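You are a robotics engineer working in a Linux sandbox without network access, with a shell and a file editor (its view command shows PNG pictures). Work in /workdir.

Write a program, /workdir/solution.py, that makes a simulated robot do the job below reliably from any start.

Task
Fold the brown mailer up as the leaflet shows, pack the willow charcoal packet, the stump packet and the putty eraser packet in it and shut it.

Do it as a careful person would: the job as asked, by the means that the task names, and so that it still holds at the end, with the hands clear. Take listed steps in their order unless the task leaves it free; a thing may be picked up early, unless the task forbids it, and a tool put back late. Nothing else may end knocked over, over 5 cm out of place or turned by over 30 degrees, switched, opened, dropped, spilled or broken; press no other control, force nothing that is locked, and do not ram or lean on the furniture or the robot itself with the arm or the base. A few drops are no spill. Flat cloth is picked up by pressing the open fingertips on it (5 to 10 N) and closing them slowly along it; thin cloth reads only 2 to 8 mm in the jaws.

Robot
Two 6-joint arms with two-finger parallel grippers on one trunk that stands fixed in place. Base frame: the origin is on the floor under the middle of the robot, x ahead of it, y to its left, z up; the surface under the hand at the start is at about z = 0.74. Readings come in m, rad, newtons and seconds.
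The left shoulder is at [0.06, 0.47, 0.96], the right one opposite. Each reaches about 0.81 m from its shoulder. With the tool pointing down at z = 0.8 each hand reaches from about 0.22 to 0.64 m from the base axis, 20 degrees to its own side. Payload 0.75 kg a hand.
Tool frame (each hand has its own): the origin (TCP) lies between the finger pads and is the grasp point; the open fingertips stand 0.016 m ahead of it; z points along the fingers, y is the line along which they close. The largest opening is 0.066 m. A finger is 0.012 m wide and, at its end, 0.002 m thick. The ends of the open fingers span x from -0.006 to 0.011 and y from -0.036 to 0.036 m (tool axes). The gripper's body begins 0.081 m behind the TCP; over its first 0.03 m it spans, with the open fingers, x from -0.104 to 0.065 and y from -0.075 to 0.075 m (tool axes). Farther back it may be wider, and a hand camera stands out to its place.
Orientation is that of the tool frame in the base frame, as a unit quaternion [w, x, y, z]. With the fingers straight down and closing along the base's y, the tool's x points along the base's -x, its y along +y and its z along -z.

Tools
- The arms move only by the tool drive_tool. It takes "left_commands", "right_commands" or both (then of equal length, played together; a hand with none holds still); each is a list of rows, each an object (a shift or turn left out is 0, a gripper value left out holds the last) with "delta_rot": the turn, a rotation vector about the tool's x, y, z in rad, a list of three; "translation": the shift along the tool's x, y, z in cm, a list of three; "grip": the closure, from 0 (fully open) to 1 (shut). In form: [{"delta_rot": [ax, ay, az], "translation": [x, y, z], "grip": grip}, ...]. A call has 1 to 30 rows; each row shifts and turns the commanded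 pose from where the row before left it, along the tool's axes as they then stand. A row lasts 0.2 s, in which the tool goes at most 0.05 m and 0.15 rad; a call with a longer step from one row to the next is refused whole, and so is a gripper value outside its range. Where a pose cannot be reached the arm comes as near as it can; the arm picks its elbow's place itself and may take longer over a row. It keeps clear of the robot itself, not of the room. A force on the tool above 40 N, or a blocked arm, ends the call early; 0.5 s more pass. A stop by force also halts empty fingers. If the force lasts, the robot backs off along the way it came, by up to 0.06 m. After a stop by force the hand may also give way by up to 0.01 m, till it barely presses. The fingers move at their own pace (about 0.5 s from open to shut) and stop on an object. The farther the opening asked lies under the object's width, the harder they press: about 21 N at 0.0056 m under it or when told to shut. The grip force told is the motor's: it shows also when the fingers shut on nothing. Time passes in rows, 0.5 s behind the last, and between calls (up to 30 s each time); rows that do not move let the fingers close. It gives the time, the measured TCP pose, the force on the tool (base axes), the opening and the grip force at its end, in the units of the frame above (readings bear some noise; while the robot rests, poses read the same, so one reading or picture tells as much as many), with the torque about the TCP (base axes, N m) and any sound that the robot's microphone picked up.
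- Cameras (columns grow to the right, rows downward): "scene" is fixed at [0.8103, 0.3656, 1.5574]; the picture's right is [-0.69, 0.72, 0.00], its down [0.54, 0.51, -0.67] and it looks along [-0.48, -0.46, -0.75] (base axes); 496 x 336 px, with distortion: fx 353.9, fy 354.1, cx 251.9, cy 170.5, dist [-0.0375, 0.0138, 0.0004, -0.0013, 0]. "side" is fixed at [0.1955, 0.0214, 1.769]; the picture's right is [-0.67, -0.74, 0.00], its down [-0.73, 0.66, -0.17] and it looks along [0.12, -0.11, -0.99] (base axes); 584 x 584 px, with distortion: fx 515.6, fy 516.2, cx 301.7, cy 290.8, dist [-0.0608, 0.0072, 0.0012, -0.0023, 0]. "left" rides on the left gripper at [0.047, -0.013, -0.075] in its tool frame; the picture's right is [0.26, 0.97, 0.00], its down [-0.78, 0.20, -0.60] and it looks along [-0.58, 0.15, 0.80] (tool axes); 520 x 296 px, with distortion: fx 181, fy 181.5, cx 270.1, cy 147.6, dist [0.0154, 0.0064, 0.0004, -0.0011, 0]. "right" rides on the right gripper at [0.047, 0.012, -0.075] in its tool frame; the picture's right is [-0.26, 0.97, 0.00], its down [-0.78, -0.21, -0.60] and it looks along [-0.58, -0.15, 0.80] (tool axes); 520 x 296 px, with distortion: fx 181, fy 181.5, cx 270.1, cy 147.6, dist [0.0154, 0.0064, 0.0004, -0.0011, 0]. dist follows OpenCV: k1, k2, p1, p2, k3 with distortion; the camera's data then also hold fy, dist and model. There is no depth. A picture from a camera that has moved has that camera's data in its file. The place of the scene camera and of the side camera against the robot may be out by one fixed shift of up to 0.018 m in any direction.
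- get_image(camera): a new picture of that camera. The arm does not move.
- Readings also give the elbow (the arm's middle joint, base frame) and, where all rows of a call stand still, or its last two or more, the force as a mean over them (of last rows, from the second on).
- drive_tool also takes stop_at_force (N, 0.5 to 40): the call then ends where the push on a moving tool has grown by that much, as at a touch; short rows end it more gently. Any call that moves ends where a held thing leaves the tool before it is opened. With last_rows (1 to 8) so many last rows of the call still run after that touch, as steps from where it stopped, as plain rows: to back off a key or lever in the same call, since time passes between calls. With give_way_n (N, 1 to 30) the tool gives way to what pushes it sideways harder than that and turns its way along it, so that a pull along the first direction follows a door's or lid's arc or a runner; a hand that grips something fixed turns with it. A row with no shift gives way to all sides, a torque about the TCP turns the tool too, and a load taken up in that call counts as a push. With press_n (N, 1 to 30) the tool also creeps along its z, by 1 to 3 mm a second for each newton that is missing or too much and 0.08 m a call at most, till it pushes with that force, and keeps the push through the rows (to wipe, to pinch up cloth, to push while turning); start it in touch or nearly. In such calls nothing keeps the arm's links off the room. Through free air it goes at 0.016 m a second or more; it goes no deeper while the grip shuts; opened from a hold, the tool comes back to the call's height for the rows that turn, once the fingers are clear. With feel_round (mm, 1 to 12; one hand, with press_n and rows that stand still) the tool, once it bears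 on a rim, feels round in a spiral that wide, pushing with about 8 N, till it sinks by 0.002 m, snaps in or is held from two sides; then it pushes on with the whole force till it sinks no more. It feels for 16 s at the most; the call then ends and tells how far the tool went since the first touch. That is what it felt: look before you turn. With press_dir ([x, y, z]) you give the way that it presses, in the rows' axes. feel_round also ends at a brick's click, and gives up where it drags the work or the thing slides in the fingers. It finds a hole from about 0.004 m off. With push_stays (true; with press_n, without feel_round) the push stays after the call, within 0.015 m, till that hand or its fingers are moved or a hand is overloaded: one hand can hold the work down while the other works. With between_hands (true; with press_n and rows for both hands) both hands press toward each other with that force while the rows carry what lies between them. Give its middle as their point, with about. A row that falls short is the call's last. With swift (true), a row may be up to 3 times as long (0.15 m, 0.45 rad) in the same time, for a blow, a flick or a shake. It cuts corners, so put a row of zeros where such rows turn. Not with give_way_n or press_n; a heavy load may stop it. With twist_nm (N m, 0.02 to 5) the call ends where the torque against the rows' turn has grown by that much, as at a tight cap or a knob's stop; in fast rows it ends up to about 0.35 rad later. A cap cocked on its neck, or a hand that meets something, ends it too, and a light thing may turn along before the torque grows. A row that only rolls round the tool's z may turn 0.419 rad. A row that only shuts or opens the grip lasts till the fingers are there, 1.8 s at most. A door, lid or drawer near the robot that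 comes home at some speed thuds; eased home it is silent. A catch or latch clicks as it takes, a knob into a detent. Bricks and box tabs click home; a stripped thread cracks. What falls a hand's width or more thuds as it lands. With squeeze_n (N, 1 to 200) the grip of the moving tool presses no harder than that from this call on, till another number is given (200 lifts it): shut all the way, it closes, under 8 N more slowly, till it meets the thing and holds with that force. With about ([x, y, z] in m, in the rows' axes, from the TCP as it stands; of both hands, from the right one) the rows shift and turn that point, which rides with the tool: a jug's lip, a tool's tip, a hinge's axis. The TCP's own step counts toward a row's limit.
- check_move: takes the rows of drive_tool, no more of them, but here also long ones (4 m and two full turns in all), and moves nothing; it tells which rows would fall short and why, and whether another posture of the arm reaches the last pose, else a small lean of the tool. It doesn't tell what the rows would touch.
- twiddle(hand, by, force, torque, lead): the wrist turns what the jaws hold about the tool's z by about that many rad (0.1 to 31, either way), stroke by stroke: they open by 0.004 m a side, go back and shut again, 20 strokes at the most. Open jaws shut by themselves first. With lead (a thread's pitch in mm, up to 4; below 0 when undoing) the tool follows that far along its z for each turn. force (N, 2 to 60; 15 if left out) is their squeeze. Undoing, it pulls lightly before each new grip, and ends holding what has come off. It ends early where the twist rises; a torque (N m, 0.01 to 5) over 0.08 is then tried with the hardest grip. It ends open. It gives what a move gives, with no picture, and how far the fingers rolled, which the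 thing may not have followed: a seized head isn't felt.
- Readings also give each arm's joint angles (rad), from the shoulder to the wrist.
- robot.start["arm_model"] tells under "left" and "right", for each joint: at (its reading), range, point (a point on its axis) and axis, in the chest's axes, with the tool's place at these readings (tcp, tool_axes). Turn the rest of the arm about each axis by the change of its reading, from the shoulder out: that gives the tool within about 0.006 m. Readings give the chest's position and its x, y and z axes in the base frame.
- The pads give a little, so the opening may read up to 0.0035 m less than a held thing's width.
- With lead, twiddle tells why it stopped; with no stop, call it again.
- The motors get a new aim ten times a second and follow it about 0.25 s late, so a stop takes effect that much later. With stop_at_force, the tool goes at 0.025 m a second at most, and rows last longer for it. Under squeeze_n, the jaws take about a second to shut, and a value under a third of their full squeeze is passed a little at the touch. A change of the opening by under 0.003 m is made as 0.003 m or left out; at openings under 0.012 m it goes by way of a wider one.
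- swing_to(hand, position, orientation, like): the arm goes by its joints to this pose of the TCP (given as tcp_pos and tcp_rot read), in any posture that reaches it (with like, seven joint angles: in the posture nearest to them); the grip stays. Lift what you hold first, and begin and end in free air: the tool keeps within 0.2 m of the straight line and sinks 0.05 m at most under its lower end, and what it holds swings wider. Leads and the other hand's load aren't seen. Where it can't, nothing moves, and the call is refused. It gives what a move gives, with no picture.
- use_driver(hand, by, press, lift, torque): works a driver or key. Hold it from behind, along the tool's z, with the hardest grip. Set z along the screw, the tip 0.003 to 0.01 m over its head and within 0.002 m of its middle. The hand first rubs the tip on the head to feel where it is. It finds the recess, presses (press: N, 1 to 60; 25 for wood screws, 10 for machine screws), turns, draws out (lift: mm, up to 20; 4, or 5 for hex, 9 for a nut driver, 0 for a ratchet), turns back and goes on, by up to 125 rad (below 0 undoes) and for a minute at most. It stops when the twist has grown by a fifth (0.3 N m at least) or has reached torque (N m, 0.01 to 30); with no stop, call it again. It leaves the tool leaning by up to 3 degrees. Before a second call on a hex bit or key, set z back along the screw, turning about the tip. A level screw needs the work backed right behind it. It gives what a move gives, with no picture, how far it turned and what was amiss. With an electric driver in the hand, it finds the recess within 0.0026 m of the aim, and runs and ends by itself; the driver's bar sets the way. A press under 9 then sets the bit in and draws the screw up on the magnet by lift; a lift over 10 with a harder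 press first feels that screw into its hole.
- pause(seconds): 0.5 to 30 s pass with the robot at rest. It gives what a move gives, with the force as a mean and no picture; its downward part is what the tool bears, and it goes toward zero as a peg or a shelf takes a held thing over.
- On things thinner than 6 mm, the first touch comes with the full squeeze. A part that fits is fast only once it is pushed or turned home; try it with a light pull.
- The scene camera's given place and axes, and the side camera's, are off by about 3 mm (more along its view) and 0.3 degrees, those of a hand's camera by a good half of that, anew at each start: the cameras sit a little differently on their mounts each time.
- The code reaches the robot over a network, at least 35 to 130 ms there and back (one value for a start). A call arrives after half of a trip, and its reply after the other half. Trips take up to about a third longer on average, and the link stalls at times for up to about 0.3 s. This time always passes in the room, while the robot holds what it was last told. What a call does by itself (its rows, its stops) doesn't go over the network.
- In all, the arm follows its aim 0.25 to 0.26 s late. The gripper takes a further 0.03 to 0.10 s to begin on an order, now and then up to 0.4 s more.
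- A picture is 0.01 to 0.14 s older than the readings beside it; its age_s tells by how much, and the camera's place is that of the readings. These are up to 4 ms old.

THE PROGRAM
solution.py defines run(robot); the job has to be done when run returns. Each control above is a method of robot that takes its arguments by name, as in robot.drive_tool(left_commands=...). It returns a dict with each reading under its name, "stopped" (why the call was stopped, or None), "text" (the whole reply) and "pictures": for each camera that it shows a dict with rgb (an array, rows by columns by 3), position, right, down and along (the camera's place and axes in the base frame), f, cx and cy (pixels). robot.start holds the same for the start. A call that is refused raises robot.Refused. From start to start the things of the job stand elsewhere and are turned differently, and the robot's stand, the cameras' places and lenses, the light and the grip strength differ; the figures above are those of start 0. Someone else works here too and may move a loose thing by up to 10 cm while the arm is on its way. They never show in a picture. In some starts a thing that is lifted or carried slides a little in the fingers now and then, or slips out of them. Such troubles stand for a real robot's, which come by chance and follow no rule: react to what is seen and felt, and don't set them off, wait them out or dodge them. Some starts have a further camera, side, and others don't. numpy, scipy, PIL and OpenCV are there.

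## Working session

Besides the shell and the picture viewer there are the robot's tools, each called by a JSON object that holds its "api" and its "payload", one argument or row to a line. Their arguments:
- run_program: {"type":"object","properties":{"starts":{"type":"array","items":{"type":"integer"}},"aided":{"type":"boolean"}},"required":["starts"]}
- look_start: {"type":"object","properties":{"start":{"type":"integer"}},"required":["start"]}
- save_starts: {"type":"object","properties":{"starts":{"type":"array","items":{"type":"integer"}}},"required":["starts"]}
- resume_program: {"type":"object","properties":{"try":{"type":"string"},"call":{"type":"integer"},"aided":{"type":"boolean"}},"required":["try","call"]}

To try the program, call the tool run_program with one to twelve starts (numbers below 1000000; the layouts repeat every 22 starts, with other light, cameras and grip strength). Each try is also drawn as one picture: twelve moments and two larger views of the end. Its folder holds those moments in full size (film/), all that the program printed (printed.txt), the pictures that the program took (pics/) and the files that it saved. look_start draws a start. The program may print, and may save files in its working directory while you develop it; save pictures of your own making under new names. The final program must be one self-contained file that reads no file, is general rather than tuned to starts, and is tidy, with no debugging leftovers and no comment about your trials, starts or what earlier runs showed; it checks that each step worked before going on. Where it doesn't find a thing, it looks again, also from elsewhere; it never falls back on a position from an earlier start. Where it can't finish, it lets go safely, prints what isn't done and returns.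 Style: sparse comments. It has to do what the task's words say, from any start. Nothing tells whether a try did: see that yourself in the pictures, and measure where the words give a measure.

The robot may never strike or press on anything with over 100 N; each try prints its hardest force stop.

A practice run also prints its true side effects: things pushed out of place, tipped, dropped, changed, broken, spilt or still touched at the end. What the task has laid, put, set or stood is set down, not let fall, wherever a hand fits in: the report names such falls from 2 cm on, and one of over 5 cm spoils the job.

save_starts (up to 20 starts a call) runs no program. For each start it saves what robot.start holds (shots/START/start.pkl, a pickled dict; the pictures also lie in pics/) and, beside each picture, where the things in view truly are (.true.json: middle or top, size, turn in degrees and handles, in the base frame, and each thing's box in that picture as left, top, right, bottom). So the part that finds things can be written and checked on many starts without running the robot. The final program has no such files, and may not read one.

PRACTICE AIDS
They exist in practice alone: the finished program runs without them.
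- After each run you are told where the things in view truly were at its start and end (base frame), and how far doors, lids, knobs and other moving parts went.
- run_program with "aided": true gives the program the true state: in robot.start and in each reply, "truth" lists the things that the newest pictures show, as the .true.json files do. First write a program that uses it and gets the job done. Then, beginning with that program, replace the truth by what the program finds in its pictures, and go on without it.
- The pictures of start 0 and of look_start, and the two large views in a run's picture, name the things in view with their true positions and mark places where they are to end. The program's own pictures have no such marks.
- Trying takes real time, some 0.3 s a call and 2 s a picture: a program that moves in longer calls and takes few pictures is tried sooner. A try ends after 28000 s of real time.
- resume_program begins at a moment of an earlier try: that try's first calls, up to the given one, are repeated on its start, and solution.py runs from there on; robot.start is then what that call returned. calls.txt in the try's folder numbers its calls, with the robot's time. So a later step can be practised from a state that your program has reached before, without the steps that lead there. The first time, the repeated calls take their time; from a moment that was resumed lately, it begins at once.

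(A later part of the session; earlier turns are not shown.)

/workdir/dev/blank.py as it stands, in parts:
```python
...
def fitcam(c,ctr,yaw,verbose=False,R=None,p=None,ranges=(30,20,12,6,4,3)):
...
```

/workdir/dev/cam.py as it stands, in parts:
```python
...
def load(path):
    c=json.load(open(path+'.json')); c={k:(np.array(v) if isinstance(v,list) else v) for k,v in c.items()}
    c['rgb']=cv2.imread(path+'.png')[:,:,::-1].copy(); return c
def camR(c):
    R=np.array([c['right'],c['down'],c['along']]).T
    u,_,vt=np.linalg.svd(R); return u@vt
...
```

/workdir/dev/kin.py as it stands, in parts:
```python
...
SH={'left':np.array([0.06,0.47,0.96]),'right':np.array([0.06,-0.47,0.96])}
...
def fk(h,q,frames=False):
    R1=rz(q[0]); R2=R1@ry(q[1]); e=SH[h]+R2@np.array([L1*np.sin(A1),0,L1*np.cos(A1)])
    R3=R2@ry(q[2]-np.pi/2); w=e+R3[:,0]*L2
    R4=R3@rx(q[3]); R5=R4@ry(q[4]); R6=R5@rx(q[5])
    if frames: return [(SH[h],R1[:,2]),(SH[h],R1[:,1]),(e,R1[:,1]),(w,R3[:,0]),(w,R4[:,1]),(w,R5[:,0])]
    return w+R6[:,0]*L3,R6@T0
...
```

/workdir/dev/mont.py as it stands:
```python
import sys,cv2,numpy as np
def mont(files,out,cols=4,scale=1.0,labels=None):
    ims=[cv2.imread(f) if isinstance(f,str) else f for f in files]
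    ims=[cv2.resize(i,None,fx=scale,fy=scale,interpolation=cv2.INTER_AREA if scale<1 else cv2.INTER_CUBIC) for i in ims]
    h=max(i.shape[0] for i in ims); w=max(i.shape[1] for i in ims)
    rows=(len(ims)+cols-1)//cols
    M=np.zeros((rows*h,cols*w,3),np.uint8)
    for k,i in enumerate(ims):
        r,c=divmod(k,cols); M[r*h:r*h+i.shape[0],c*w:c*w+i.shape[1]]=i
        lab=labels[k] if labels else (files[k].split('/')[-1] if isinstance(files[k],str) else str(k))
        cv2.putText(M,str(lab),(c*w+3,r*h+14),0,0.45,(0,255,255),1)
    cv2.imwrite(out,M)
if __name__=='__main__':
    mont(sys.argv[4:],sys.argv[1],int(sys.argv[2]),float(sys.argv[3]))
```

{"api": "run_program", "payload": {
  "starts": [6,3],
  "aided": true
}}

```text
start 6: the program ran to its end; ended at 163 s after 143 calls; force stops 0; side effects: none; picture: runs/004_start6/film.png
truly, at the start (base frame, m): brown mailer middle [0.311, 0.045, 0.741], turned -90.0 degrees; willow charcoal packet middle [0.506, -0.397, 0.766], turned -151.0 degrees; brown mailer inside top [0.315, 0.045, 0.743], turned -90.0 degrees; stump packet middle [0.464, -0.323, 0.766], turned -151.0 degrees; putty eraser packet middle [0.422, -0.249, 0.766], turned -151.0 degrees; brown mailer front wall middle [0.229, 0.045, 0.741], turned to 0.0 degrees (shut 90.0, open 0.0); brown mailer right front ear middle [0.23, -0.063, 0.741], turned to -0.0 degrees (shut 90.0, open 0.0); brown mailer right outer wall middle [0.311, -0.075, 0.741], turned to -0.0 degrees (shut 90.0, open 0.0); brown mailer right wall top middle [0.311, -0.11, 0.741], turned to -0.0 degrees (shut 90.0, open 0.0); brown mailer back wall middle [0.395, 0.044, 0.741], turned to -0.0 degrees (shut 90.0, open 0.0); brown mailer right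 back ear middle [0.393, -0.063, 0.741], turned to 0.0 degrees (shut 90.0, open 0.0); brown mailer right inner wall middle [0.311, -0.144, 0.741], turned to -0.0 degrees (shut 90.0, open 0.0); brown mailer left front ear middle [0.23, 0.152, 0.741], turned to -0.0 degrees (shut 90.0, open 0.0); brown mailer left outer wall middle [0.311, 0.165, 0.741], turned to -0.0 degrees (shut 90.0, open 0.0); brown mailer left back ear middle [0.393, 0.152, 0.741], turned to 0.0 degrees (shut 90.0, open 0.0); brown mailer lid middle [0.476, 0.044, 0.741], turned to -0.0 degrees (shut 90.0, open 0.0)
truly, at the end (base frame, m): brown mailer middle [0.311, 0.045, 0.741], turned -90.0 degrees; willow charcoal packet middle [0.506, -0.397, 0.766], turned -151.0 degrees; brown mailer inside top [0.315, 0.045, 0.743], turned -90.0 degrees; stump packet middle [0.464, -0.323, 0.766], turned -151.0 degrees; putty eraser packet middle [0.422, -0.249, 0.766], turned -151.0 degrees; leaflet middle [0.731, -0.117, 0.873], turned -88.0 degrees; brown mailer right lid wing middle [0.476, -0.056, 0.741], turned to 0.0 degrees (shut 90.0, open 0.0); brown mailer tuck flap middle [0.553, 0.044, 0.741], turned to -0.0 degrees (shut 90.0, open 0.0); brown mailer lid middle [0.476, 0.044, 0.741], turned to -0.0 degrees (shut 90.0, open 0.0); brown mailer right back ear middle [0.393, -0.063, 0.741], turned to 0.0 degrees (shut 90.0, open 0.0); goods board middle [0.464, -0.323, 0.749], turned -151.0 degrees; brown mailer back wall middle [0.395, 0.044, 0.741], turned to -0.0 degrees (shut 90.0, open 0.0); brown mailer right wall top middle [0.311, -0.11, 0.741], turned to -0.0 degrees (shut 90.0, open 0.0); brown mailer right inner wall middle [0.311, -0.144, 0.741], turned to -0.0 degrees (shut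 90.0, open 0.0); brown mailer right outer wall middle [0.311, -0.075, 0.741], turned to -0.0 degrees (shut 90.0, open 0.0); brown mailer left lid wing middle [0.476, 0.144, 0.741], turned to 0.0 degrees (shut 90.0, open 0.0)
truly, parts that move: brown mailer front wall turns from 90 (shut) to 0 (open) degrees: 0 at the start, 0 to 0 on the way, 0 at the end; brown mailer right front ear turns from 90 (shut) to 0 (open) degrees: -0 at the start, -0 to -0 on the way, -0 at the end; brown mailer right outer wall turns from 90 (shut) to 0 (open) degrees: -0 at the start, -0 to -0 on the way, -0 at the end; brown mailer right wall top turns from 90 (shut) to 0 (open) degrees: -0 at the start, -0 to -0 on the way, -0 at the end; brown mailer back wall turns from 90 (shut) to 0 (open) degrees: -0 at the start, -0 to -0 on the way, -0 at the end; brown mailer right back ear turns from 90 (shut) to 0 (open) degrees: 0 at the start, 0 to 0 on the way, 0 at the end; brown mailer right inner wall turns from 90 (shut) to 0 (open) degrees: -0 at the start, -0 to -0 on the way, -0 at the end; brown mailer left front ear turns from 90 (shut) to 0 (open) degrees: -0 at the start, -0 to -0 on the way, -0 at the end
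4] [ -2.2   1.9 -12.6] 43.3 1.08 1.32
left [-0.85  0.56  1.42 -0.07  0.99  2.04] [-4.2  2.8 -7.6] 48.0 2.41 1.36
left [-0.95  0.14  2.15  0.61  0.46  0.49] [ -0.9   3.1 -10.9] 51.1 1.33 1.06
left [-0.82  0.86  0.78 -0.04  1.46  2.68] [-2.7  2.5 -8.8] 54.7 1.58 1.51
left [-0.75  0.53  1.42 -0.18  0.94  2.18] [ -3.4   2.6 -19.2] 57.5 1.02 1.18
left [-1.17  0.31  1.86  0.35  0.86 -0.22] [ -1.    3.5 -12.3] 61.2 1.47 1.94
left [-1.07  0.53  1.43  0.04  1.15 -1.24] [-3.1  3.9 -7.2] 64.2 0.96 1.17
left [-0.94  0.34  1.76 -0.05  1.02 -0.18] [ -2.4   3.  -12.9] 67.0 1.11 1.48
left [-0.77  0.31  1.89 -0.72  0.85 -0.25] [ -2.5   2.2 -12.3] 69.7 1.04 1.22
left [-1.17  0.45  1.55  0.19  0.99 -1.77] [-1.7  4.2 -6.8] 72.8 1.28 1.31
left [-1.08  0.34  1.76  0.13  0.93 -0.28] [ -2.9   2.5 -13.3] 75.9 1.26 1.28
right [1.06 0.92 0.77 0.03 1.42 0.62] [-2.9 -2.9 -9.1] 81.4 1.73 1.26
right [ 0.82  0.73  1.15  0.17  0.92 -2.05] [ -4.6  -3.5 -23.4] 85.3 1.95 1.57
right [0.75 0.49 1.68 0.87 0.97 0.2 ] [ -3.6  -2.6 -15.5] 89.0 1.71 1.28
right [ 1.08  0.63  1.28 -0.04  1.16  0.4 ] [-2.  -3.8 -7.2] 92.0 1.21 1.42
right [ 0.9   0.48  1.59  0.07  0.86 -0.75] [ -3.7  -3.1 -17.1] 94.8 1.17 1.41
right [ 1.08  0.47  1.53 -0.31  0.92 -0.57] [ -4.5  -5.1 -21.3] 97.3 0.84 1.35
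right [1.1  0.46 1.49 0.07 0.83 1.58] [ -1.6  -7.3 -22.2] 100.8 1.51 1.19
right [ 1.2   0.58  1.45 -0.19  0.75  2.1 ] [-2.2 -6.  -9.2] 103.2 0.77 1.32
right [ 0.9   0.81  0.98  0.23  1.06 -2.66] [ -3.3  -2.6 -10.3] 108.7 2.56 1.41
right [ 1.16  0.48  1.61 -0.33  0.88  0.38] [ -0.8  -5.2 -16.1] 112.8 2.06 1.4
right [ 0.85  0.33  1.75  0.24  0.84 -0.35] [ -2.7  -2.9 -14.1] 115.5 1.25 1.7
right [ 0.92  0.81  0.88 -0.04  1.4  -1.02] [-1.7 -2.9 -8.8] 118.4 1.19 1.4
right [ 0.85  0.56  1.5   0.23  0.69 -1.74] [ -4.4  -2.6 -19.5] 121.2 1.35 1.81
right [ 0.93  0.62  1.29  0.2   1.15 -0.22] [-1.7 -3.9 -8.3] 124.3 1.33 1.38
right [1.05 0.59 1.22 0.2  1.19 1.09] [ -1.2  -5.3 -21.3] 127.3 1.2 1.33
right [ 0.97  0.47  1.44 -0.19  0.98 -1.1 ] [ -3.3  -1.4 -18. ] 130.9 1.71 1.83
right [ 1.25  1.03  0.48 -0.17  1.55  2.26] [-0.3 -3.2 -9.8] 135.3 2.27 1.43
right [ 0.85  0.52  1.42  0.18  1.1  -0.62] [ -2.7  -3.1 -17.3] 139.5 2.03 1.73
right [ 1.05  0.51  1.55 -0.32  0.73 -0.96] [ -2.8  -3.6 -18.6] 142.0 0.92 1.3
right [1.08 0.54 1.4  0.16 0.84 1.2 ] [-0.5 -4.9 -9. ] 145.6 1.57 1.28
right [ 0.71  0.6   1.33  0.29  1.04 -1.88] [-3.8 -2.3 -8.2] 149.8 2.05 1.59
right [ 0.73  0.49  1.59  0.46  0.94 -0.62] [ -1.9  -4.3 -16.3] 152.7 1.24 1.3

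start 3: the program ran to its end; ended at 160 s after 143 calls; force stops 0; side effects: none; picture: runs/004_start3/film.png
truly, at the start (base frame, m): brown mailer middle [0.35, 0.108, 0.741], turned -90.0 degrees; willow charcoal packet middle [0.382, -0.224, 0.766], turned 31.0 degrees; brown mailer inside top [0.354, 0.108, 0.743], turned -90.0 degrees; stump packet middle [0.426, -0.297, 0.766], turned 31.0 degrees; putty eraser packet middle [0.47, -0.37, 0.766], turned 31.0 degrees; brown mailer front wall middle [0.267, 0.108, 0.741], turned to 0.0 degrees (shut 90.0, open 0.0); brown mailer back wall middle [0.433, 0.109, 0.741], turned to -0.0 degrees (shut 90.0, open 0.0); brown mailer right outer wall middle [0.351, -0.012, 0.741], turned to -0.0 degrees (shut 90.0, open 0.0); brown mailer right front ear middle [0.269, 0.0, 0.741], turned to -0.0 degrees (shut 90.0, open 0.0); brown mailer left outer wall middle [0.349, 0.228, 0.741], turned to -0.0 degrees (shut 90.0, open 0.0); brown mailer right back ear middle [0.432, 0.001, 0.741], turned to 0.0 degrees (shut 90.0, open 0.0); brown mailer left front ear middle [0.268, 0.215, 0.741], turned to -0.0 degrees (shut 90.0, open 0.0); brown mailer left back ear middle [0.431, 0.216, 0.741], turned to 0.0 degrees (shut 90.0, open 0.0); brown mailer right wall top middle [0.351, -0.046, 0.741], turned to -0.0 degrees (shut 90.0, open 0.0); brown mailer left wall top middle [0.349, 0.263, 0.741], turned to -0.0 degrees (shut 90.0, open 0.0); brown mailer lid middle [0.514, 0.109, 0.741], turned to -0.0 degrees (shut 90.0, open 0.0)
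truly, at the end (base frame, m): brown mailer middle [0.35, 0.108, 0.741], turned -90.0 degrees; willow charcoal packet middle [0.382, -0.224, 0.766], turned 31.0 degrees; brown mailer inside top [0.354, 0.108, 0.743], turned -90.0 degrees; stump packet middle [0.426, -0.297, 0.766], turned 31.0 degrees; putty eraser packet middle [0.47, -0.37, 0.766], turned 31.0 degrees; leaflet middle [0.77, -0.104, 0.873], turned -84.0 degrees; brown mailer right lid wing middle [0.515, 0.009, 0.741], turned to 0.0 degrees (shut 90.0, open 0.0); brown mailer right back ear middle [0.432, 0.001, 0.741], turned to 0.0 degrees (shut 90.0, open 0.0); goods board middle [0.426, -0.297, 0.749], turned 31.0 degrees; brown mailer tuck flap middle [0.592, 0.11, 0.741], turned to -0.0 degrees (shut 90.0, open 0.0); brown mailer right inner wall middle [0.351, -0.08, 0.741], turned to -0.0 degrees (shut 90.0, open 0.0); brown mailer lid middle [0.514, 0.109, 0.741], turned to -0.0 degrees (shut 90.0, open 0.0); brown mailer right wall top middle [0.351, -0.046, 0.741], turned to -0.0 degrees (shut 90.0, open 0.0); brown mailer left inner wall middle [0.349, 0.297, 0.741], turned to -0.0 degrees (shut 90.0, open 0.0); brown mailer right outer wall middle [0.351, -0.012, 0.741], turned to -0.0 degrees (shut 90.0, open 0.0); brown mailer back wall middle [0.433, 0.109, 0.741], turned to -0.0 degrees (shut 90.0, open 0.0)
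truly, parts that move: brown mailer front wall turns from 90 (shut) to 0 (open) degrees: 0 at the start, 0 to 0 on the way, 0 at the end; brown mailer back wall turns from 90 (shut) to 0 (open) degrees: -0 at the start, -0 to -0 on the way, -0 at the end; brown mailer right outer wall turns from 90 (shut) to 0 (open) degrees: -0 at the start, -0 to -0 on the way, -0 at the end; brown mailer right front ear turns from 90 (shut) to 0 (open) degrees: -0 at the start, -0 to -0 on the way, -0 at the end; brown mailer left outer wall turns from 90 (shut) to 0 (open) degrees: -0 at the start, -0 to -0 on the way, -0 at the end; brown mailer right back ear turns from 90 (shut) to 0 (open) degrees: 0 at the start, 0 to 0 on the way, 0 at the end; brown mailer left front ear turns from 90 (shut) to 0 (open) degrees: -0 at the start, -0 to -0 on the way, -0 at the end; brown mailer left back ear turns from 90 (shut) to 0 (open) degrees: 0 at the start, 0 to 0 on the way, 0 at the end
-11.4] 45.1 1.38 1.25
left [-0.83  0.12  2.04 -0.24  0.57 -1.53] [ -2.3   1.7 -11.2] 47.9 1.03 1.55
left [-0.7   0.47  1.57 -0.07  0.93  2.04] [-4.1  1.9 -6.7] 52.5 2.33 1.28
left [-0.82  0.08  2.23  0.64  0.44  0.45] [-0.9  2.9 -9.5] 55.6 1.22 1.25
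left [-0.67  0.75  0.98 -0.05  1.36  2.69] [-2.8  1.5 -8.1] 59.3 1.42 1.29
left [-1.06  0.33  1.77  0.11  0.84 -1.43] [ -0.9   3.4 -13.5] 64.3 2.21 1.32
left [-0.61  0.45  1.56 -0.19  0.88  2.19] [-4.6  1.8 -7.8] 68.9 2.13 1.59
left [-1.05  0.24  1.97  0.37  0.83 -0.26] [ -1.4   3.4 -10.6] 72.7 1.82 1.32
left [-0.94  0.47  1.54  0.04  1.1  -1.25] [-3.3  3.4 -6.4] 75.4 1.07 1.38
left [-0.79  0.27  1.86 -0.05  0.99 -0.17] [ -2.8   1.7 -10.7] 78.2 1.12 1.33
left [-0.62  0.24  2.01 -0.74  0.82 -0.2 ] [ -3.    1.7 -10.5] 81.0 1.1 1.57
right [ 0.94  0.77  1.01  0.12  1.26 -0.36] [-3.8 -3.3 -9.3] 85.8 1.52 1.62
right [0.79 0.7  1.3  0.79 1.05 0.38] [ -3.7  -3.2 -21.4] 88.5 1.12 1.21
right [ 1.07  0.98  0.61 -0.04  1.47  0.39] [-1.1 -3.2 -9.4] 91.5 1.1 1.4
right [ 0.92  0.72  1.16  0.06  1.04 -0.7 ] [ -3.2  -3.9 -22. ] 94.3 1.1 1.32
right [ 1.07  0.72  1.08 -0.27  1.11 -0.63] [ -5.2  -4.  -23.8] 96.6 0.85 1.54
right [1.09 0.73 1.02 0.06 1.03 1.6 ] [ -0.5  -6.8 -22.8] 100.2 1.54 1.33
right [ 1.24  0.74  1.17 -0.27  0.81  2.35] [ -2.   -3.1 -16.9] 102.8 0.81 1.28
right [ 1.18  0.85  0.94 -0.15  0.97  2.03] [ -0.9  -4.4 -10.8] 105.0 0.63 1.19
right [ 1.15  0.72  1.18 -0.29  1.06  0.3 ] [ -3.7  -2.3 -21.8] 108.3 1.3 1.48
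right [ 1.18  0.72  1.17 -0.06  0.84  1.69] [ -0.5  -6.1 -22.8] 111.3 1.25 1.25
right [ 0.88  0.55  1.39  0.2   0.97 -0.26] [ -3.8  -2.3 -19.4] 114.8 1.63 1.57
right [ 0.88  0.81  1.04  0.17  0.89 -1.63] [ -5.8  -3.  -10.5] 117.7 1.18 1.19
right [ 0.94  0.95  0.67  0.18  1.43 -0.14] [-0.1 -3.4 -9.6] 120.8 1.35 1.38
right [ 1.3   0.69  1.35 -0.7   0.51  2.73] [  0.7  -5.6 -24.3] 124.9 2.35 1.35
right [1.05 1.   0.47 0.18 1.52 1.16] [ -1.5  -1.2 -10.4] 128.1 1.4 1.48
right [ 0.98  0.75  0.95 -0.18  1.19 -1.12] [ -3.6  -1.8 -23.5] 131.8 1.91 1.39
right [ 0.88  0.79  0.93  0.16  1.31 -0.55] [-2.2 -3.2 -9.3] 134.2 0.93 1.32
right [ 1.05  0.76  1.1  -0.27  0.93 -1.03] [ -3.5  -4.1 -24.6] 136.7 0.96 1.52
right [ 1.02  0.51  1.66 -0.52  0.42 -0.76] [ -3.4  -3.1 -19.1] 139.3 1.12 1.33
right [1.07 0.84 0.87 0.13 1.08 1.25] [ -0.   -4.6 -11. ] 142.8 1.67 1.21
right [ 0.75  0.89  0.79  0.25  1.26 -1.75] [ -2.9  -1.9 -10.1] 146.9 2.24 1.32
right [ 0.78  0.71  1.19  0.41  1.08 -0.48] [ -2.2  -4.8 -21.7] 149.9 1.23 1.24
```

```bash
cd /workdir; ls runs; head -12 runs/*_start6/printed.txt
```

```text
003_start0
004_start3
004_start6
left [-1.02  0.27  1.92  0.17  0.74 -0.68] [-3.2  5.4 -5.8] 5.5 1.44 1.51
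left [-0.83  0.92  0.61 -0.09  1.5   2.64] [-2.7  1.8 -9.2] 9.9 2.22 1.46
left [-0.78  0.34  1.66  0.04  1.02  1.04] [ -3.1   1.1 -14.2] 13.1 1.37 1.17
left [-0.76  0.81  0.95 -0.06  1.34  2.42] [-2.6  2.3 -8.4] 16.1 1.21 1.61
left [-0.77  0.44  1.51 -0.    1.17  0.81] [ -1.5   2.7 -14.9] 19.3 1.12 1.17
left [-0.88  0.4   1.58  0.03  1.12  0.81] [ -2.8   2.1 -14.4] 21.4 0.57 1.35
left [-0.95  0.31  1.75 -0.32  0.85 -1.13] [ -1.    3.  -14.2] 24.8 1.49 1.33
left [-0.72  0.84  0.9  -0.22  1.32  2.36] [-3.6  1.7 -8.4] 29.4 2.25 1.42
left [-1.1   0.38  1.75 -0.02  0.69 -1.57] [ -1.1   3.6 -15. ] 34.3 2.07 1.21
left [-1.24  0.46  1.58  0.44  0.81 -2.49] [-1.5  4.5 -7.7] 37.0 0.89 1.13
left [-0.98  0.27  1.89 -0.01  0.72 -0.42] [ -2.3   2.7 -12.7] 40.4 1.43 1.46
left [-0.97  0.18  1.96 -0.24  0.59 -1.54] [ -2.2   1.9 -12.6] 43.3 1.08 1.32
```

```bash
cd /workdir; cat > dev/cal1.py <<'E'
import sys,glob,pickle; sys.path.insert(0,'dev')
from blank import *; from kin import *
np.set_printoptions(precision=1,suppress=True,linewidth=180)
out={}
for run in ('004_start6','004_start3'):
    T,log=pickle.load(open(f'runs/{run}/log.pkl','rb'))
    ctr=np.array(T['brown mailer']['centre'][:2]); d=np.array(T['brown mailer back wall']['axis']); yaw=np.degrees(np.arctan2(d[0],-d[1]))
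    for h,p,R,o,c in log:
        q=six(h,o[h+'_joint angles']); pr,Rr=fk(h,q)
        Rc,pc,n,e=fitcam(c,ctr,yaw)
        dR=Rc@camR(c).T; tip=pr+Rr[:,2]*0.016
        out.setdefault((run,h),[]).append(dict(q=q,qc=ik(h,p,R),Rc=Rc,pc=pc,R0=camR(c),p0=c['position'],n=n,e=e,F=o[h+'_contact_force']))
        if run.endswith('6'): print(h[0],n,round(e,2),q,'rot',np.degrees(Rot.from_matrix(dR).as_rotvec()),'tool',Rr.T@np.degrees(Rot.from_matrix(dR).as_rotvec()),'tip',(pc+dR@(tip-c['position'])-tip)*1000)
pickle.dump(out,open('dev/cal1.pkl','wb'))
E
python3 dev/cal1.py; ls runs/004_start6/pics | tail -6
```

```text
l 154 0.14 [-1.   0.3  1.9  0.2  0.8 -0.7] rot [-3.7 -1.4  2. ] tool [ 2.2 -2.9 -2.6] tip [ -8.9 -12.7   1. ]
l 165 0.2 [-0.8  0.9  0.6 -0.1  1.5  2.6] rot [-2.5 -2.2  3. ] tool [-1.5  3.3 -2.7] tip [-3.8 -8.2  0.2]
l 209 0.21 [-0.8  0.4  1.7  0.   1.   1.1] rot [-2.8 -2.5  2.5] tool [-3.2 -1.7 -2.7] tip [-4.2 -7.6  0.6]
l 143 0.22 [-0.8  0.8  1.  -0.1  1.3  2.4] rot [-2.2 -2.4  2.8] tool [-2.2  2.6 -2.6] tip [-1.8 -7.4 -1.4]
l 169 0.23 [-0.8  0.5  1.5 -0.   1.2  0.8] rot [-2.3 -2.7  2.8] tool [-2.7 -2.4 -2.8] tip [-4.5 -7.7 -0.8]
l 179 0.16 [-0.9  0.4  1.6  0.   1.1  0.8] rot [-2.7 -2.4  2.7] tool [-2.7 -2.2 -2.8] tip [ -5.8 -10.2  -0.3]
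l 152 0.09 [-0.9  0.3  1.7 -0.3  0.9 -1.1] rot [-2.4 -1.7  3.4] tool [ 3.3 -1.5 -2.5] tip [ -4.6 -11.    2.4]
l 164 0.26 [-0.7  0.9  0.9 -0.2  1.3  2.4] rot [-1.9 -2.4  3.4] tool [-2.5  2.7 -2.7] tip [-2.1 -5.5 -0.5]
l 163 0.11 [-1.1  0.4  1.8 -0.   0.7 -1.6] rot [-3.4 -1.1  2.5] tool [ 3.6 -0.  -2.5] tip [ -7.9 -14.1   3.3]
l 173 0.21 [-1.2  0.5  1.6  0.4  0.8 -2.5] rot [-4.   0.   1.2] tool [ 2.   2.5 -2.6] tip [-12.7 -17.    2.2]
l 145 0.14 [-1.   0.3  1.9 -0.   0.7 -0.4] rot [-3.2 -1.5  2.6] tool [ 1.3 -3.2 -2.6] tip [ -7.7 -12.    2.7]
l 161 0.15 [-1.   0.2  2.  -0.2  0.6 -1.5] rot [-2.9 -1.   2.9] tool [ 3.4  0.2 -2.6] tip [ -3.6 -11.6   5.9]
l 108 0.14 [-0.8  0.6  1.4 -0.1  1.   2. ] rot [-2.8 -1.8  2.8] tool [-3.2  1.4 -2.6] tip [-1.8 -8.5 -0. ]
l 197 0.16 [-1.   0.2  2.1  0.6  0.5  0.5] rot [-4.4 -0.2  0.8] tool [-1.8 -3.1 -2.6] tip [-11.9 -11.6   1.1]
l 150 0.21 [-0.8  0.9  0.8 -0.   1.5  2.7] rot [-2.6 -2.4  2.8] tool [-1.5  3.3 -2.7] tip [-2.6 -8.1 -0.4]
l 167 0.17 [-0.8  0.6  1.4 -0.2  0.9  2.2] rot [-2.5 -2.2  3.2] tool [-3.1  2.2 -2.7] tip [-1.7 -5.2  1.8]
l 161 0.15 [-1.2  0.3  1.9  0.3  0.9 -0.2] rot [-3.9 -0.7  1.6] tool [ 0.7 -3.3 -2.6] tip [-12.3 -13.2  -0.3]
l 162 0.13 [-1.1  0.5  1.4  0.   1.1 -1.2] rot [-3.2 -1.8  2.6] tool [ 3.3 -1.3 -2.7] tip [ -8.3 -13.9  -0.9]
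l 163 0.16 [-0.9  0.4  1.8 -0.   1.  -0.2] rot [-2.6 -2.2  2.8] tool [ 0.5 -3.5 -2.6] tip [ -7.  -11.2  -0.6]
l 195 0.19 [-0.8  0.3  1.9 -0.7  0.9 -0.2] rot [-0.4 -1.8  4. ] tool [ 1.  -3.5 -2.5] tip [-1.6 -5.7 -0.7]
l 153 0.15 [-1.2  0.4  1.6  0.2  1.  -1.8] rot [-3.8 -1.1  1.9] tool [ 3.6  0.5 -2.6] tip [-10.3 -15.1   1.2]
l 164 0.12 [-1.1  0.4  1.8  0.1  0.9 -0.3] rot [-3.5 -1.5  2.2] tool [ 0.8 -3.4 -2.6] tip [-10.  -12.6   0.2]
r 119 0.16 [1.1 0.9 0.8 0.  1.4 0.6] rot [-3.7 -4.   2.8] tool [ 5.  -1.9 -2.8] tip [ 3.2 -0.3 -1.1]
r 135 0.14 [ 0.8  0.8  1.2  0.2  0.9 -2. ] rot [-4.1 -2.7  4. ] tool [-2.9  2.4 -5. ] tip [-0.6  1.7 -4.5]
r 186 0.17 [0.8 0.5 1.7 0.9 1.  0.2] rot [-3.1 -2.4  5.5] tool [ 4.9  1.  -4.5] tip [-9.1 -2.7 -8.7]
r 129 0.12 [ 1.1  0.6  1.3 -0.   1.2  0.4] rot [-3.5 -3.7  3.8] tool [ 4.8 -0.7 -4.2] tip [ 4.  -0.2  0.5]
r 195 0.2 [ 0.9  0.5  1.6  0.1  0.9 -0.7] rot [-3.6 -2.9  4.7] tool [ 1.9  3.3 -5.3] tip [ 1.1 -0.3 -2.4]
r 204 0.18 [ 1.1  0.5  1.6 -0.3  0.9 -0.6] rot [-3.2 -3.7  4.1] tool [ 2.9  2.5 -5.1] tip [3.9 2.5 1.8]
r 152 0.14 [1.1 0.5 1.5 0.1 0.8 1.6] rot [-3.5 -3.8  4.2] tool [ 1.5 -3.5 -5.4] tip [ 0.5  1.  -2.4]
r 161 0.15 [ 1.2  0.6  1.5 -0.2  0.7  2.1] rot [-3.3 -4.   4.2] tool [-0.4 -3.3 -5.8] tip [ 0.6  4.1 -0.2]
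r 158 0.17 [ 0.9  0.8  1.   0.2  1.1 -2.7] rot [-4.  -3.3  3.5] tool [-4.3  0.5 -4.5] tip [ 0.1  0.7 -5.1]
r 151 0.2 [ 1.2  0.5  1.6 -0.3  0.9  0.4] rot [-3.1 -3.8  4.3] tool [ 3.9 -0.6 -5.2] tip [3.8 3.1 3. ]
r 161 0.1 [ 0.9  0.4  1.8  0.2  0.8 -0.3] rot [-3.7 -2.7  4.8] tool [ 3.   2.6 -5.3] tip [ 0.1 -1.  -3.1]
r 196 0.19 [ 0.9  0.8  0.9 -0.   1.4 -1. ] rot [-3.9 -3.3  2.8] tool [ 1.7  4.7 -3. ] tip [ 3.7 -0.9  0.3]
r 151 0.11 [ 0.9  0.6  1.5  0.2  0.7 -1.7] rot [-3.6 -2.8  4.7] tool [-1.7  2.5 -5.8] tip [-3.1  1.2 -5. ]
r 156 0.16 [ 0.9  0.6  1.3  0.2  1.1 -0.2] rot [-3.5 -3.3  4. ] tool [ 4.1  2.2 -4.1] tip [ 1.5 -2.8 -3.9]
r 158 0.12 [1.1 0.6 1.2 0.2 1.2 1.1] rot [-3.5 -3.8  3.7] tool [ 3.6 -3.4 -3.9] tip [ 2.5 -1.1 -4. ]
r 227 0.16 [ 1.   0.5  1.4 -0.2  1.  -1.1] rot [-3.7 -3.4  3.8] tool [ 1.   3.9 -4.9] tip [3.7 1.4 1.7]
r 155 0.18 [ 1.2  1.   0.5 -0.2  1.6  2.3] rot [-3.  -4.   1.8] tool [-2.  -4.4 -2.2] tip [ 4.4 -0.1  2.3]
r 189 0.17 [ 0.9  0.6  1.4  0.2  1.1 -0.6] rot [-3.7 -2.8  4.2] tool [ 2.8  3.6 -4.3] tip [ 2.1 -2.2 -3.3]
r 162 0.14 [ 1.   0.5  1.5 -0.3  0.7 -1. ] rot [-3.4 -3.6  4.2] tool [ 1.2  2.9 -5.7] tip [1.4 3.2 1.3]
r 158 0.14 [1.1 0.6 1.4 0.2 0.8 1.2] rot [-3.5 -3.8  4.1] tool [ 2.7 -2.7 -5.3] tip [-0.5  0.7 -3.8]
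r 216 0.22 [ 0.7  0.6  1.3  0.3  1.  -1.9] rot [-4.3 -2.5  4.3] tool [-2.8  3.6 -4.7] tip [-1.1 -0.5 -3.4]
r 155 0.12 [ 0.7  0.5  1.6  0.5  0.9 -0.6] rot [-3.6 -2.2  4.9] tool [ 2.4  3.7 -4.8] tip [-3.1 -1.9 -5.8]
161_left.json
161_left.png
165_right.json
165_right.png
167_right.json
167_right.png
```

```bash
cd /workdir; cat > dev/cal2.py <<'E'
import sys,pickle; sys.path.insert(0,'dev')
from kin import *; from scipy.optimize import least_squares
np.set_printoptions(precision=2,suppress=True,linewidth=180)
out=pickle.load(open('dev/cal1.pkl','rb'))
def grav(h,q):
    F=fk(h,q,True); p,R=fk(h,q); e=F[2][0]; w=F[3][0]
    ms=[(0.8,SH[h]+(e-SH[h])*0.68,2),(0.32,e+(w-e)*0.35,3),(0.41,e+(w-e)*0.85,4),(0.115,w+R[:,2]*0.046,5),(0.6,w+R[:,2]*0.11,6)]
    return np.array([sum(np.cross(c-F[j][0],[0,0,-9.81*m])@F[j][1] for m,c,k in ms if j<k) for j in range(6)])
for key,L in out.items():
    h=key[1]
    for mode in (0,1,2):
        def res(x):
            r=[]
            for d in L:
                pr,Rr=fk(h,d['q']); Rm=Rr.T@d['R0']; pm=Rr.T@(d['p0']-pr)
                g=grav(h,d['q']); dq=np.radians(x[:6]).copy()
                if mode>=1: dq[[1,2,4]]+=np.radians(x[12:15])*g[[1,2,4]]
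                if mode>=2: dq+=np.radians(x[15:21])*np.tanh((d['qc']-d['q'])/0.003)
                p,R=fk(h,d['q']+dq); Rc=R@Rm@Rot.from_rotvec(np.radians(x[6:9])).as_matrix(); pc=p+R@(pm+x[9:12]/1000)
                pt=Rc.T@(p-pc)
                r.append(np.r_[(d['pc']+d['Rc']@pt-p)*1000,np.degrees(Rot.from_matrix(d['Rc']@Rc.T).as_rotvec())*4])
            return np.r_[np.ravel(r),x[:6]*0.05,x[6:9]/0.15*.5,x[9:12]/1.5*.5,x[12:]*0.3]
        o=least_squares(res,np.zeros(21),loss='soft_l1'); r=o.fun[:6*len(L)].reshape(-1,6)
        print(key,mode,'off',o.x[:6],'mount',o.x[6:12],'g',o.x[12:15],'bl',o.x[15:] if mode==2 else '','\n    rms',r[:,:3].std(0),r[:,3:].std(0)/4)
E
python3 dev/cal2.py;  P=runs/004_start6/pics; python3 - <<'E'
import sys; sys.path.insert(0,'dev')
import cv2,numpy as np
from mont import mont
fs=['runs/004_start6/pics/161_left.png','runs/004_start6/pics/167_right.png']
mont([cv2.imread(f)[::-1,::-1].copy() for f in fs],'v/a.png',1,2.5)
E
```

```text
('004_start6', 'left') 0 off [-1.37 -1.08  1.74  0.44 -4.1  -4.22] mount [-0.05  0.05  0.05  1.98 -3.2   1.33] g [0. 0. 0.] bl  
    rms [1.29 2.25 0.99] [0.32 0.22 0.19]
('004_start6', 'left') 1 off [-1.34 -1.07 -1.33  0.38 -4.17 -4.15] mount [ 0.02  0.12  0.1   2.41 -3.24  1.75] g [-0.03  1.04 -0.31] bl  
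    rms [1.07 1.94 0.8 ] [0.34 0.24 0.2 ]
('004_start6', 'left') 2 off [-1.35 -1.23 -0.67  0.4  -4.16 -4.15] mount [ 0.04  0.11  0.1   2.23 -3.25  2.02] g [-0.01  0.83 -0.04] bl [ 0.05 -0.01 -0.04 -0.02  0.06  0.09] 
    rms [1.09 1.9  0.76] [0.32 0.23 0.21]
('004_start6', 'right') 0 off [ 1.49  1.19 -1.69 -5.01  1.69 -0.66] mount [-0.1  -0.09 -0.07  0.25  0.7  -1.08] g [0. 0. 0.] bl  
    rms [0.65 1.24 0.67] [0.12 0.1  0.16]
('004_start6', 'right') 1 off [ 1.49  1.25 -0.06 -4.99  1.65 -0.67] mount [-0.11 -0.1  -0.08  0.25  0.67 -0.93] g [-0.   -0.52  0.97] bl  
    rms [0.57 1.02 0.63] [0.14 0.11 0.16]
('004_start6', 'right') 2 off [ 1.49  1.65 -0.12 -4.99  1.64 -0.66] mount [-0.11 -0.1  -0.08  0.32  0.68 -1.05] g [-0.01 -0.5   0.93] bl [-0.02  0.36  0.01  0.02 -0.   -0.03] 
    rms [0.57 0.99 0.63] [0.14 0.12 0.15]
('004_start3', 'left') 0 off [ 0.6   1.49 -1.78  1.22  3.5   0.69] mount [ 0.02  0.14  0.09 -0.79  1.71 -1.2 ] g [0. 0. 0.] bl  
    rms [1.12 1.59 1.09] [0.13 0.19 0.14]
('004_start3', 'left') 1 off [0.59 1.56 0.47 1.25 3.71 0.64] mount [-0.05  0.07  0.05 -1.    1.52 -0.31] g [-0.01 -0.79  0.31] bl  
    rms [0.81 1.25 0.57] [0.18 0.2  0.18]
('004_start3', 'left') 2 off [0.6  2.36 0.32 1.28 3.67 0.64] mount [-0.05  0.06  0.04 -0.95  1.43 -0.51] g [-0.02 -0.74  0.31] bl [-0.05  0.76  0.02  0.06 -0.03 -0.07] 
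    rms [0.76 1.2  0.48] [0.2  0.22 0.17]
('004_start3', 'right') 0 off [-0.16  0.73 -1.09 -0.73  1.71  2.65] mount [-0.07 -0.12 -0.06 -0.54 -1.86 -2.72] g [0. 0. 0.] bl  
    rms [0.47 0.83 0.53] [0.17 0.12 0.18]
('004_start3', 'right') 1 off [-0.15  0.87  0.15 -0.72  1.74  2.65] mount [-0.08 -0.12 -0.06 -0.55 -1.92 -2.69] g [-0.01 -0.38  0.12] bl  
    rms [0.43 0.77 0.49] [0.17 0.11 0.19]
('004_start3', 'right') 2 off [-0.15  1.6   0.38 -0.72  1.76  2.63] mount [-0.09 -0.13 -0.07 -0.76 -1.88 -2.69] g [-0.01 -0.44 -0.09] bl [ 0.05  0.75 -0.01  0.05 -0.01  0.12] 
    rms [0.39 0.73 0.5 ] [0.18 0.11 0.17]
```

View /workdir/v/a.png

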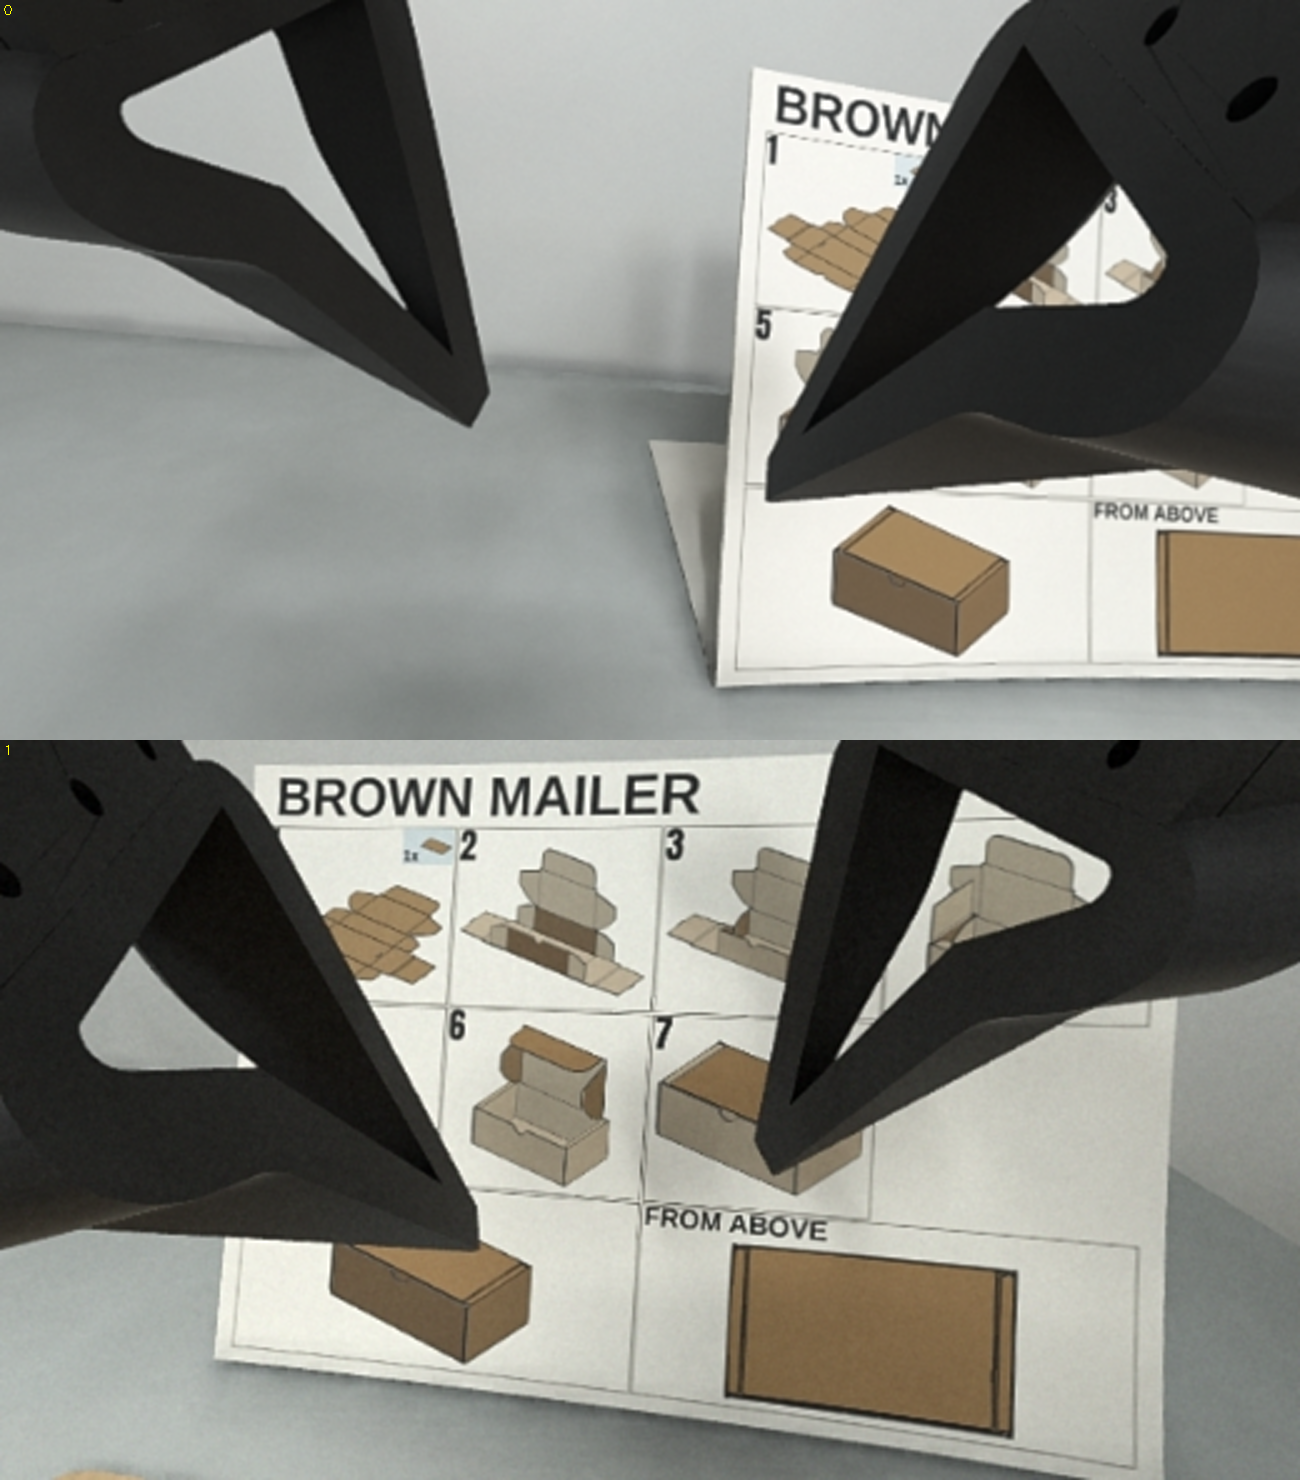

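```bash
cd /workdir; cat > dev/cal3.py <<'E'
import sys,pickle; sys.path.insert(0,'dev')
from kin import *; from scipy.optimize import least_squares
np.set_printoptions(precision=2,suppress=True,linewidth=180)
out=pickle.load(open('dev/cal1.pkl','rb'))
exec(open('dev/cal2.py').read().split('out=pickle')[1].split('\n',1)[1].split('for key')[0])
for key,L in out.items():
    h=key[1]
    for mode in ('b','bg','bgt','bgl'):
        def res(x):
            r=[]
            for d in L:
                pr,Rr=fk(h,d['q']); Rm=Rr.T@d['R0']; pm=Rr.T@(d['p0']-pr)
                g=grav(h,d['q']); dq=np.radians(x[:6]).copy()
                if 'g' in mode: dq[[1,2,4]]+=np.radians(x[12:15])*g[[1,2,4]]
                p,R=fk(h,d['q']+dq)
                if 'l' in mode:
                    F=fk(h,d['q'],True); p=p+(F[2][0]-F[1][0])*x[20]/300+(F[3][0]-F[2][0])*x[21]/300
                if 't' in mode:
                    Q=Rot.from_rotvec(np.radians([x[18],x[19],0])).as_matrix(); p=SH[h]+Q@(p-SH[h]); R=Q@R
                p=p+x[15:18]/1000
                Rc=R@Rm@Rot.from_rotvec(np.radians(x[6:9])).as_matrix(); pc=p+R@(pm+x[9:12]/1000)
                pt=Rc.T@(p-pc)
                r.append(np.r_[(d['pc']+d['Rc']@pt-p)*1000,np.degrees(Rot.from_matrix(d['Rc']@Rc.T).as_rotvec())*4])
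            return np.r_[np.ravel(r),x[:6]*0.05,x[6:9]/0.15*.5,x[9:12]/1.5*.5,x[12:15]*0.3,x[15:]*0.05]
        o=least_squares(res,np.zeros(22),loss='soft_l1'); r=o.fun[:6*len(L)].reshape(-1,6)
        print(key,mode,'off',o.x[:6],'mount',o.x[9:12],'g',o.x[12:15],'b',o.x[15:],'\n    rms',r[:,:3].std(0),r[:,3:].std(0)/4)
E
python3 dev/cal3.py
```

```text
('004_start6', 'left') b off [ 0.04  0.42 -0.7   0.18 -3.28 -2.7 ] mount [ 1.56 -1.26  0.11] g [0. 0. 0.] b [-15.09   1.08  -0.98   0.     0.     0.     0.  ] 
    rms [0.44 0.51 0.49] [0.11 0.11 0.07]
('004_start6', 'left') bg off [ 0.03  0.48 -0.41  0.18 -3.25 -2.71] mount [ 1.51 -1.26  0.21] g [ 0.   -0.12 -0.07] b [-15.26   1.43  -0.67   0.     0.     0.     0.  ] 
    rms [0.43 0.5  0.48] [0.11 0.11 0.07]
('004_start6', 'left') bgt off [-0.06  0.52 -0.47  0.06 -3.27 -2.75] mount [ 1.52 -1.39  0.26] g [ 0.   -0.11 -0.14] b [-14.61   2.1   -0.36   0.08  -0.12   0.     0.  ] 
    rms [0.39 0.51 0.45] [0.1  0.11 0.08]
('004_start6', 'left') bgl off [ 0.05  0.03  0.05  0.17 -3.33 -2.68] mount [ 1.58 -1.24  0.04] g [ 0.06 -0.24  0.18] b [-15.06   0.81   1.23   0.    -0.    -1.88   1.1 ] 
    rms [0.43 0.5  0.45] [0.1  0.11 0.07]
('004_start6', 'right') b off [ 1.44  0.3  -0.1  -4.99  1.08 -0.71] mount [ 0.63  0.42 -0.68] g [ 0.  0. -0.] b [2.44 4.93 0.41 0.   0.   0.   0.  ] 
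    rms [0.29 0.63 0.58] [0.1  0.09 0.05]
('004_start6', 'right') bg off [ 1.47  0.2  -0.04 -5.    1.04 -0.67] mount [ 0.66  0.44 -0.51] g [ 0.01 -0.01  0.45] b [2.68 4.83 0.41 0.   0.   0.   0.  ] 
    rms [0.28 0.62 0.58] [0.1  0.09 0.05]
('004_start6', 'right') bgt off [ 1.65 -0.23  0.4  -4.74  1.15 -0.57] mount [ 0.55  0.6  -0.17] g [ 0.01 -0.14  0.16] b [ 4.41  3.91  0.1  -0.43 -0.09  0.    0.  ] 
    rms [0.26 0.48 0.49] [0.1  0.09 0.05]
('004_start6', 'right') bgl off [ 1.48 -0.16  0.26 -5.    1.01 -0.66] mount [ 0.79  0.45 -0.97] g [ 0.05 -0.09  0.56] b [ 3.38  5.71  1.06 -0.    0.   -1.53  0.33] 
    rms [0.29 0.6  0.58] [0.1  0.09 0.05]
('004_start3', 'left') b off [ 0.05 -0.01  0.19  1.28  3.12  0.12] mount [-0.34  0.67 -0.04] g [ 0. -0.  0.] b [ 9.11 -3.2  -0.99  0.    0.    0.    0.  ] 
    rms [0.37 0.32 0.32] [0.08 0.1  0.07]
('004_start3', 'left') bg off [0.03 0.06 0.38 1.28 3.14 0.09] mount [-0.38  0.65  0.11] g [ 0.   -0.09 -0.1 ] b [ 8.94 -2.81 -0.69  0.    0.    0.    0.  ] 
    rms [0.36 0.33 0.32] [0.08 0.1  0.08]
('004_start3', 'left') bgt off [-0.06  0.25  0.12  1.16  3.1   0.05] mount [-0.32  0.53  0.16] g [-0.   -0.01 -0.08] b [ 9.45 -2.08 -0.31  0.02 -0.16  0.    0.  ] 
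    rms [0.29 0.32 0.32] [0.08 0.1  0.08]
('004_start3', 'left') bgl off [0.03 0.1  0.34 1.28 3.14 0.09] mount [-0.44  0.65  0.28] g [-0.   -0.08 -0.11] b [ 8.71 -2.55 -0.74  0.    0.    0.34  0.12] 
    rms [0.36 0.33 0.32] [0.08 0.1  0.08]
('004_start3', 'right') b off [ 0.42  0.11  0.13 -0.85  1.24  3.24] mount [ 0.04 -1.61 -1.29] g [-0.  0. -0.] b [ 6.71 -0.31  1.72  0.    0.    0.    0.  ] 
    rms [0.36 0.32 0.52] [0.08 0.08 0.06]
('004_start3', 'right') bg off [ 0.45  0.64 -0.1  -0.86  1.18  3.26] mount [-0.01 -1.58 -0.9 ] g [-0.04  0.02  0.3 ] b [ 6.56 -0.95  3.    0.    0.    0.    0.  ] 
    rms [0.33 0.33 0.5 ] [0.08 0.08 0.05]
('004_start3', 'right') bgt off [ 0.52  0.72 -0.04 -0.73  1.18  3.32] mount [-0.01 -1.51 -0.8 ] g [-0.05 -0.01  0.07] b [ 7.25 -1.56  3.51 -0.11 -0.13  0.    0.  ] 
    rms [0.34 0.3  0.41] [0.08 0.08 0.06]
('004_start3', 'right') bgl off [ 0.45  0.24  0.15 -0.87  1.17  3.27] mount [-0.14 -1.56 -0.33] g [ 0.   -0.05  0.37] b [ 6.01 -1.95  3.97 -0.    0.   -0.27  1.28] 
    rms [0.34 0.33 0.48] [0.08 0.08 0.06]
```

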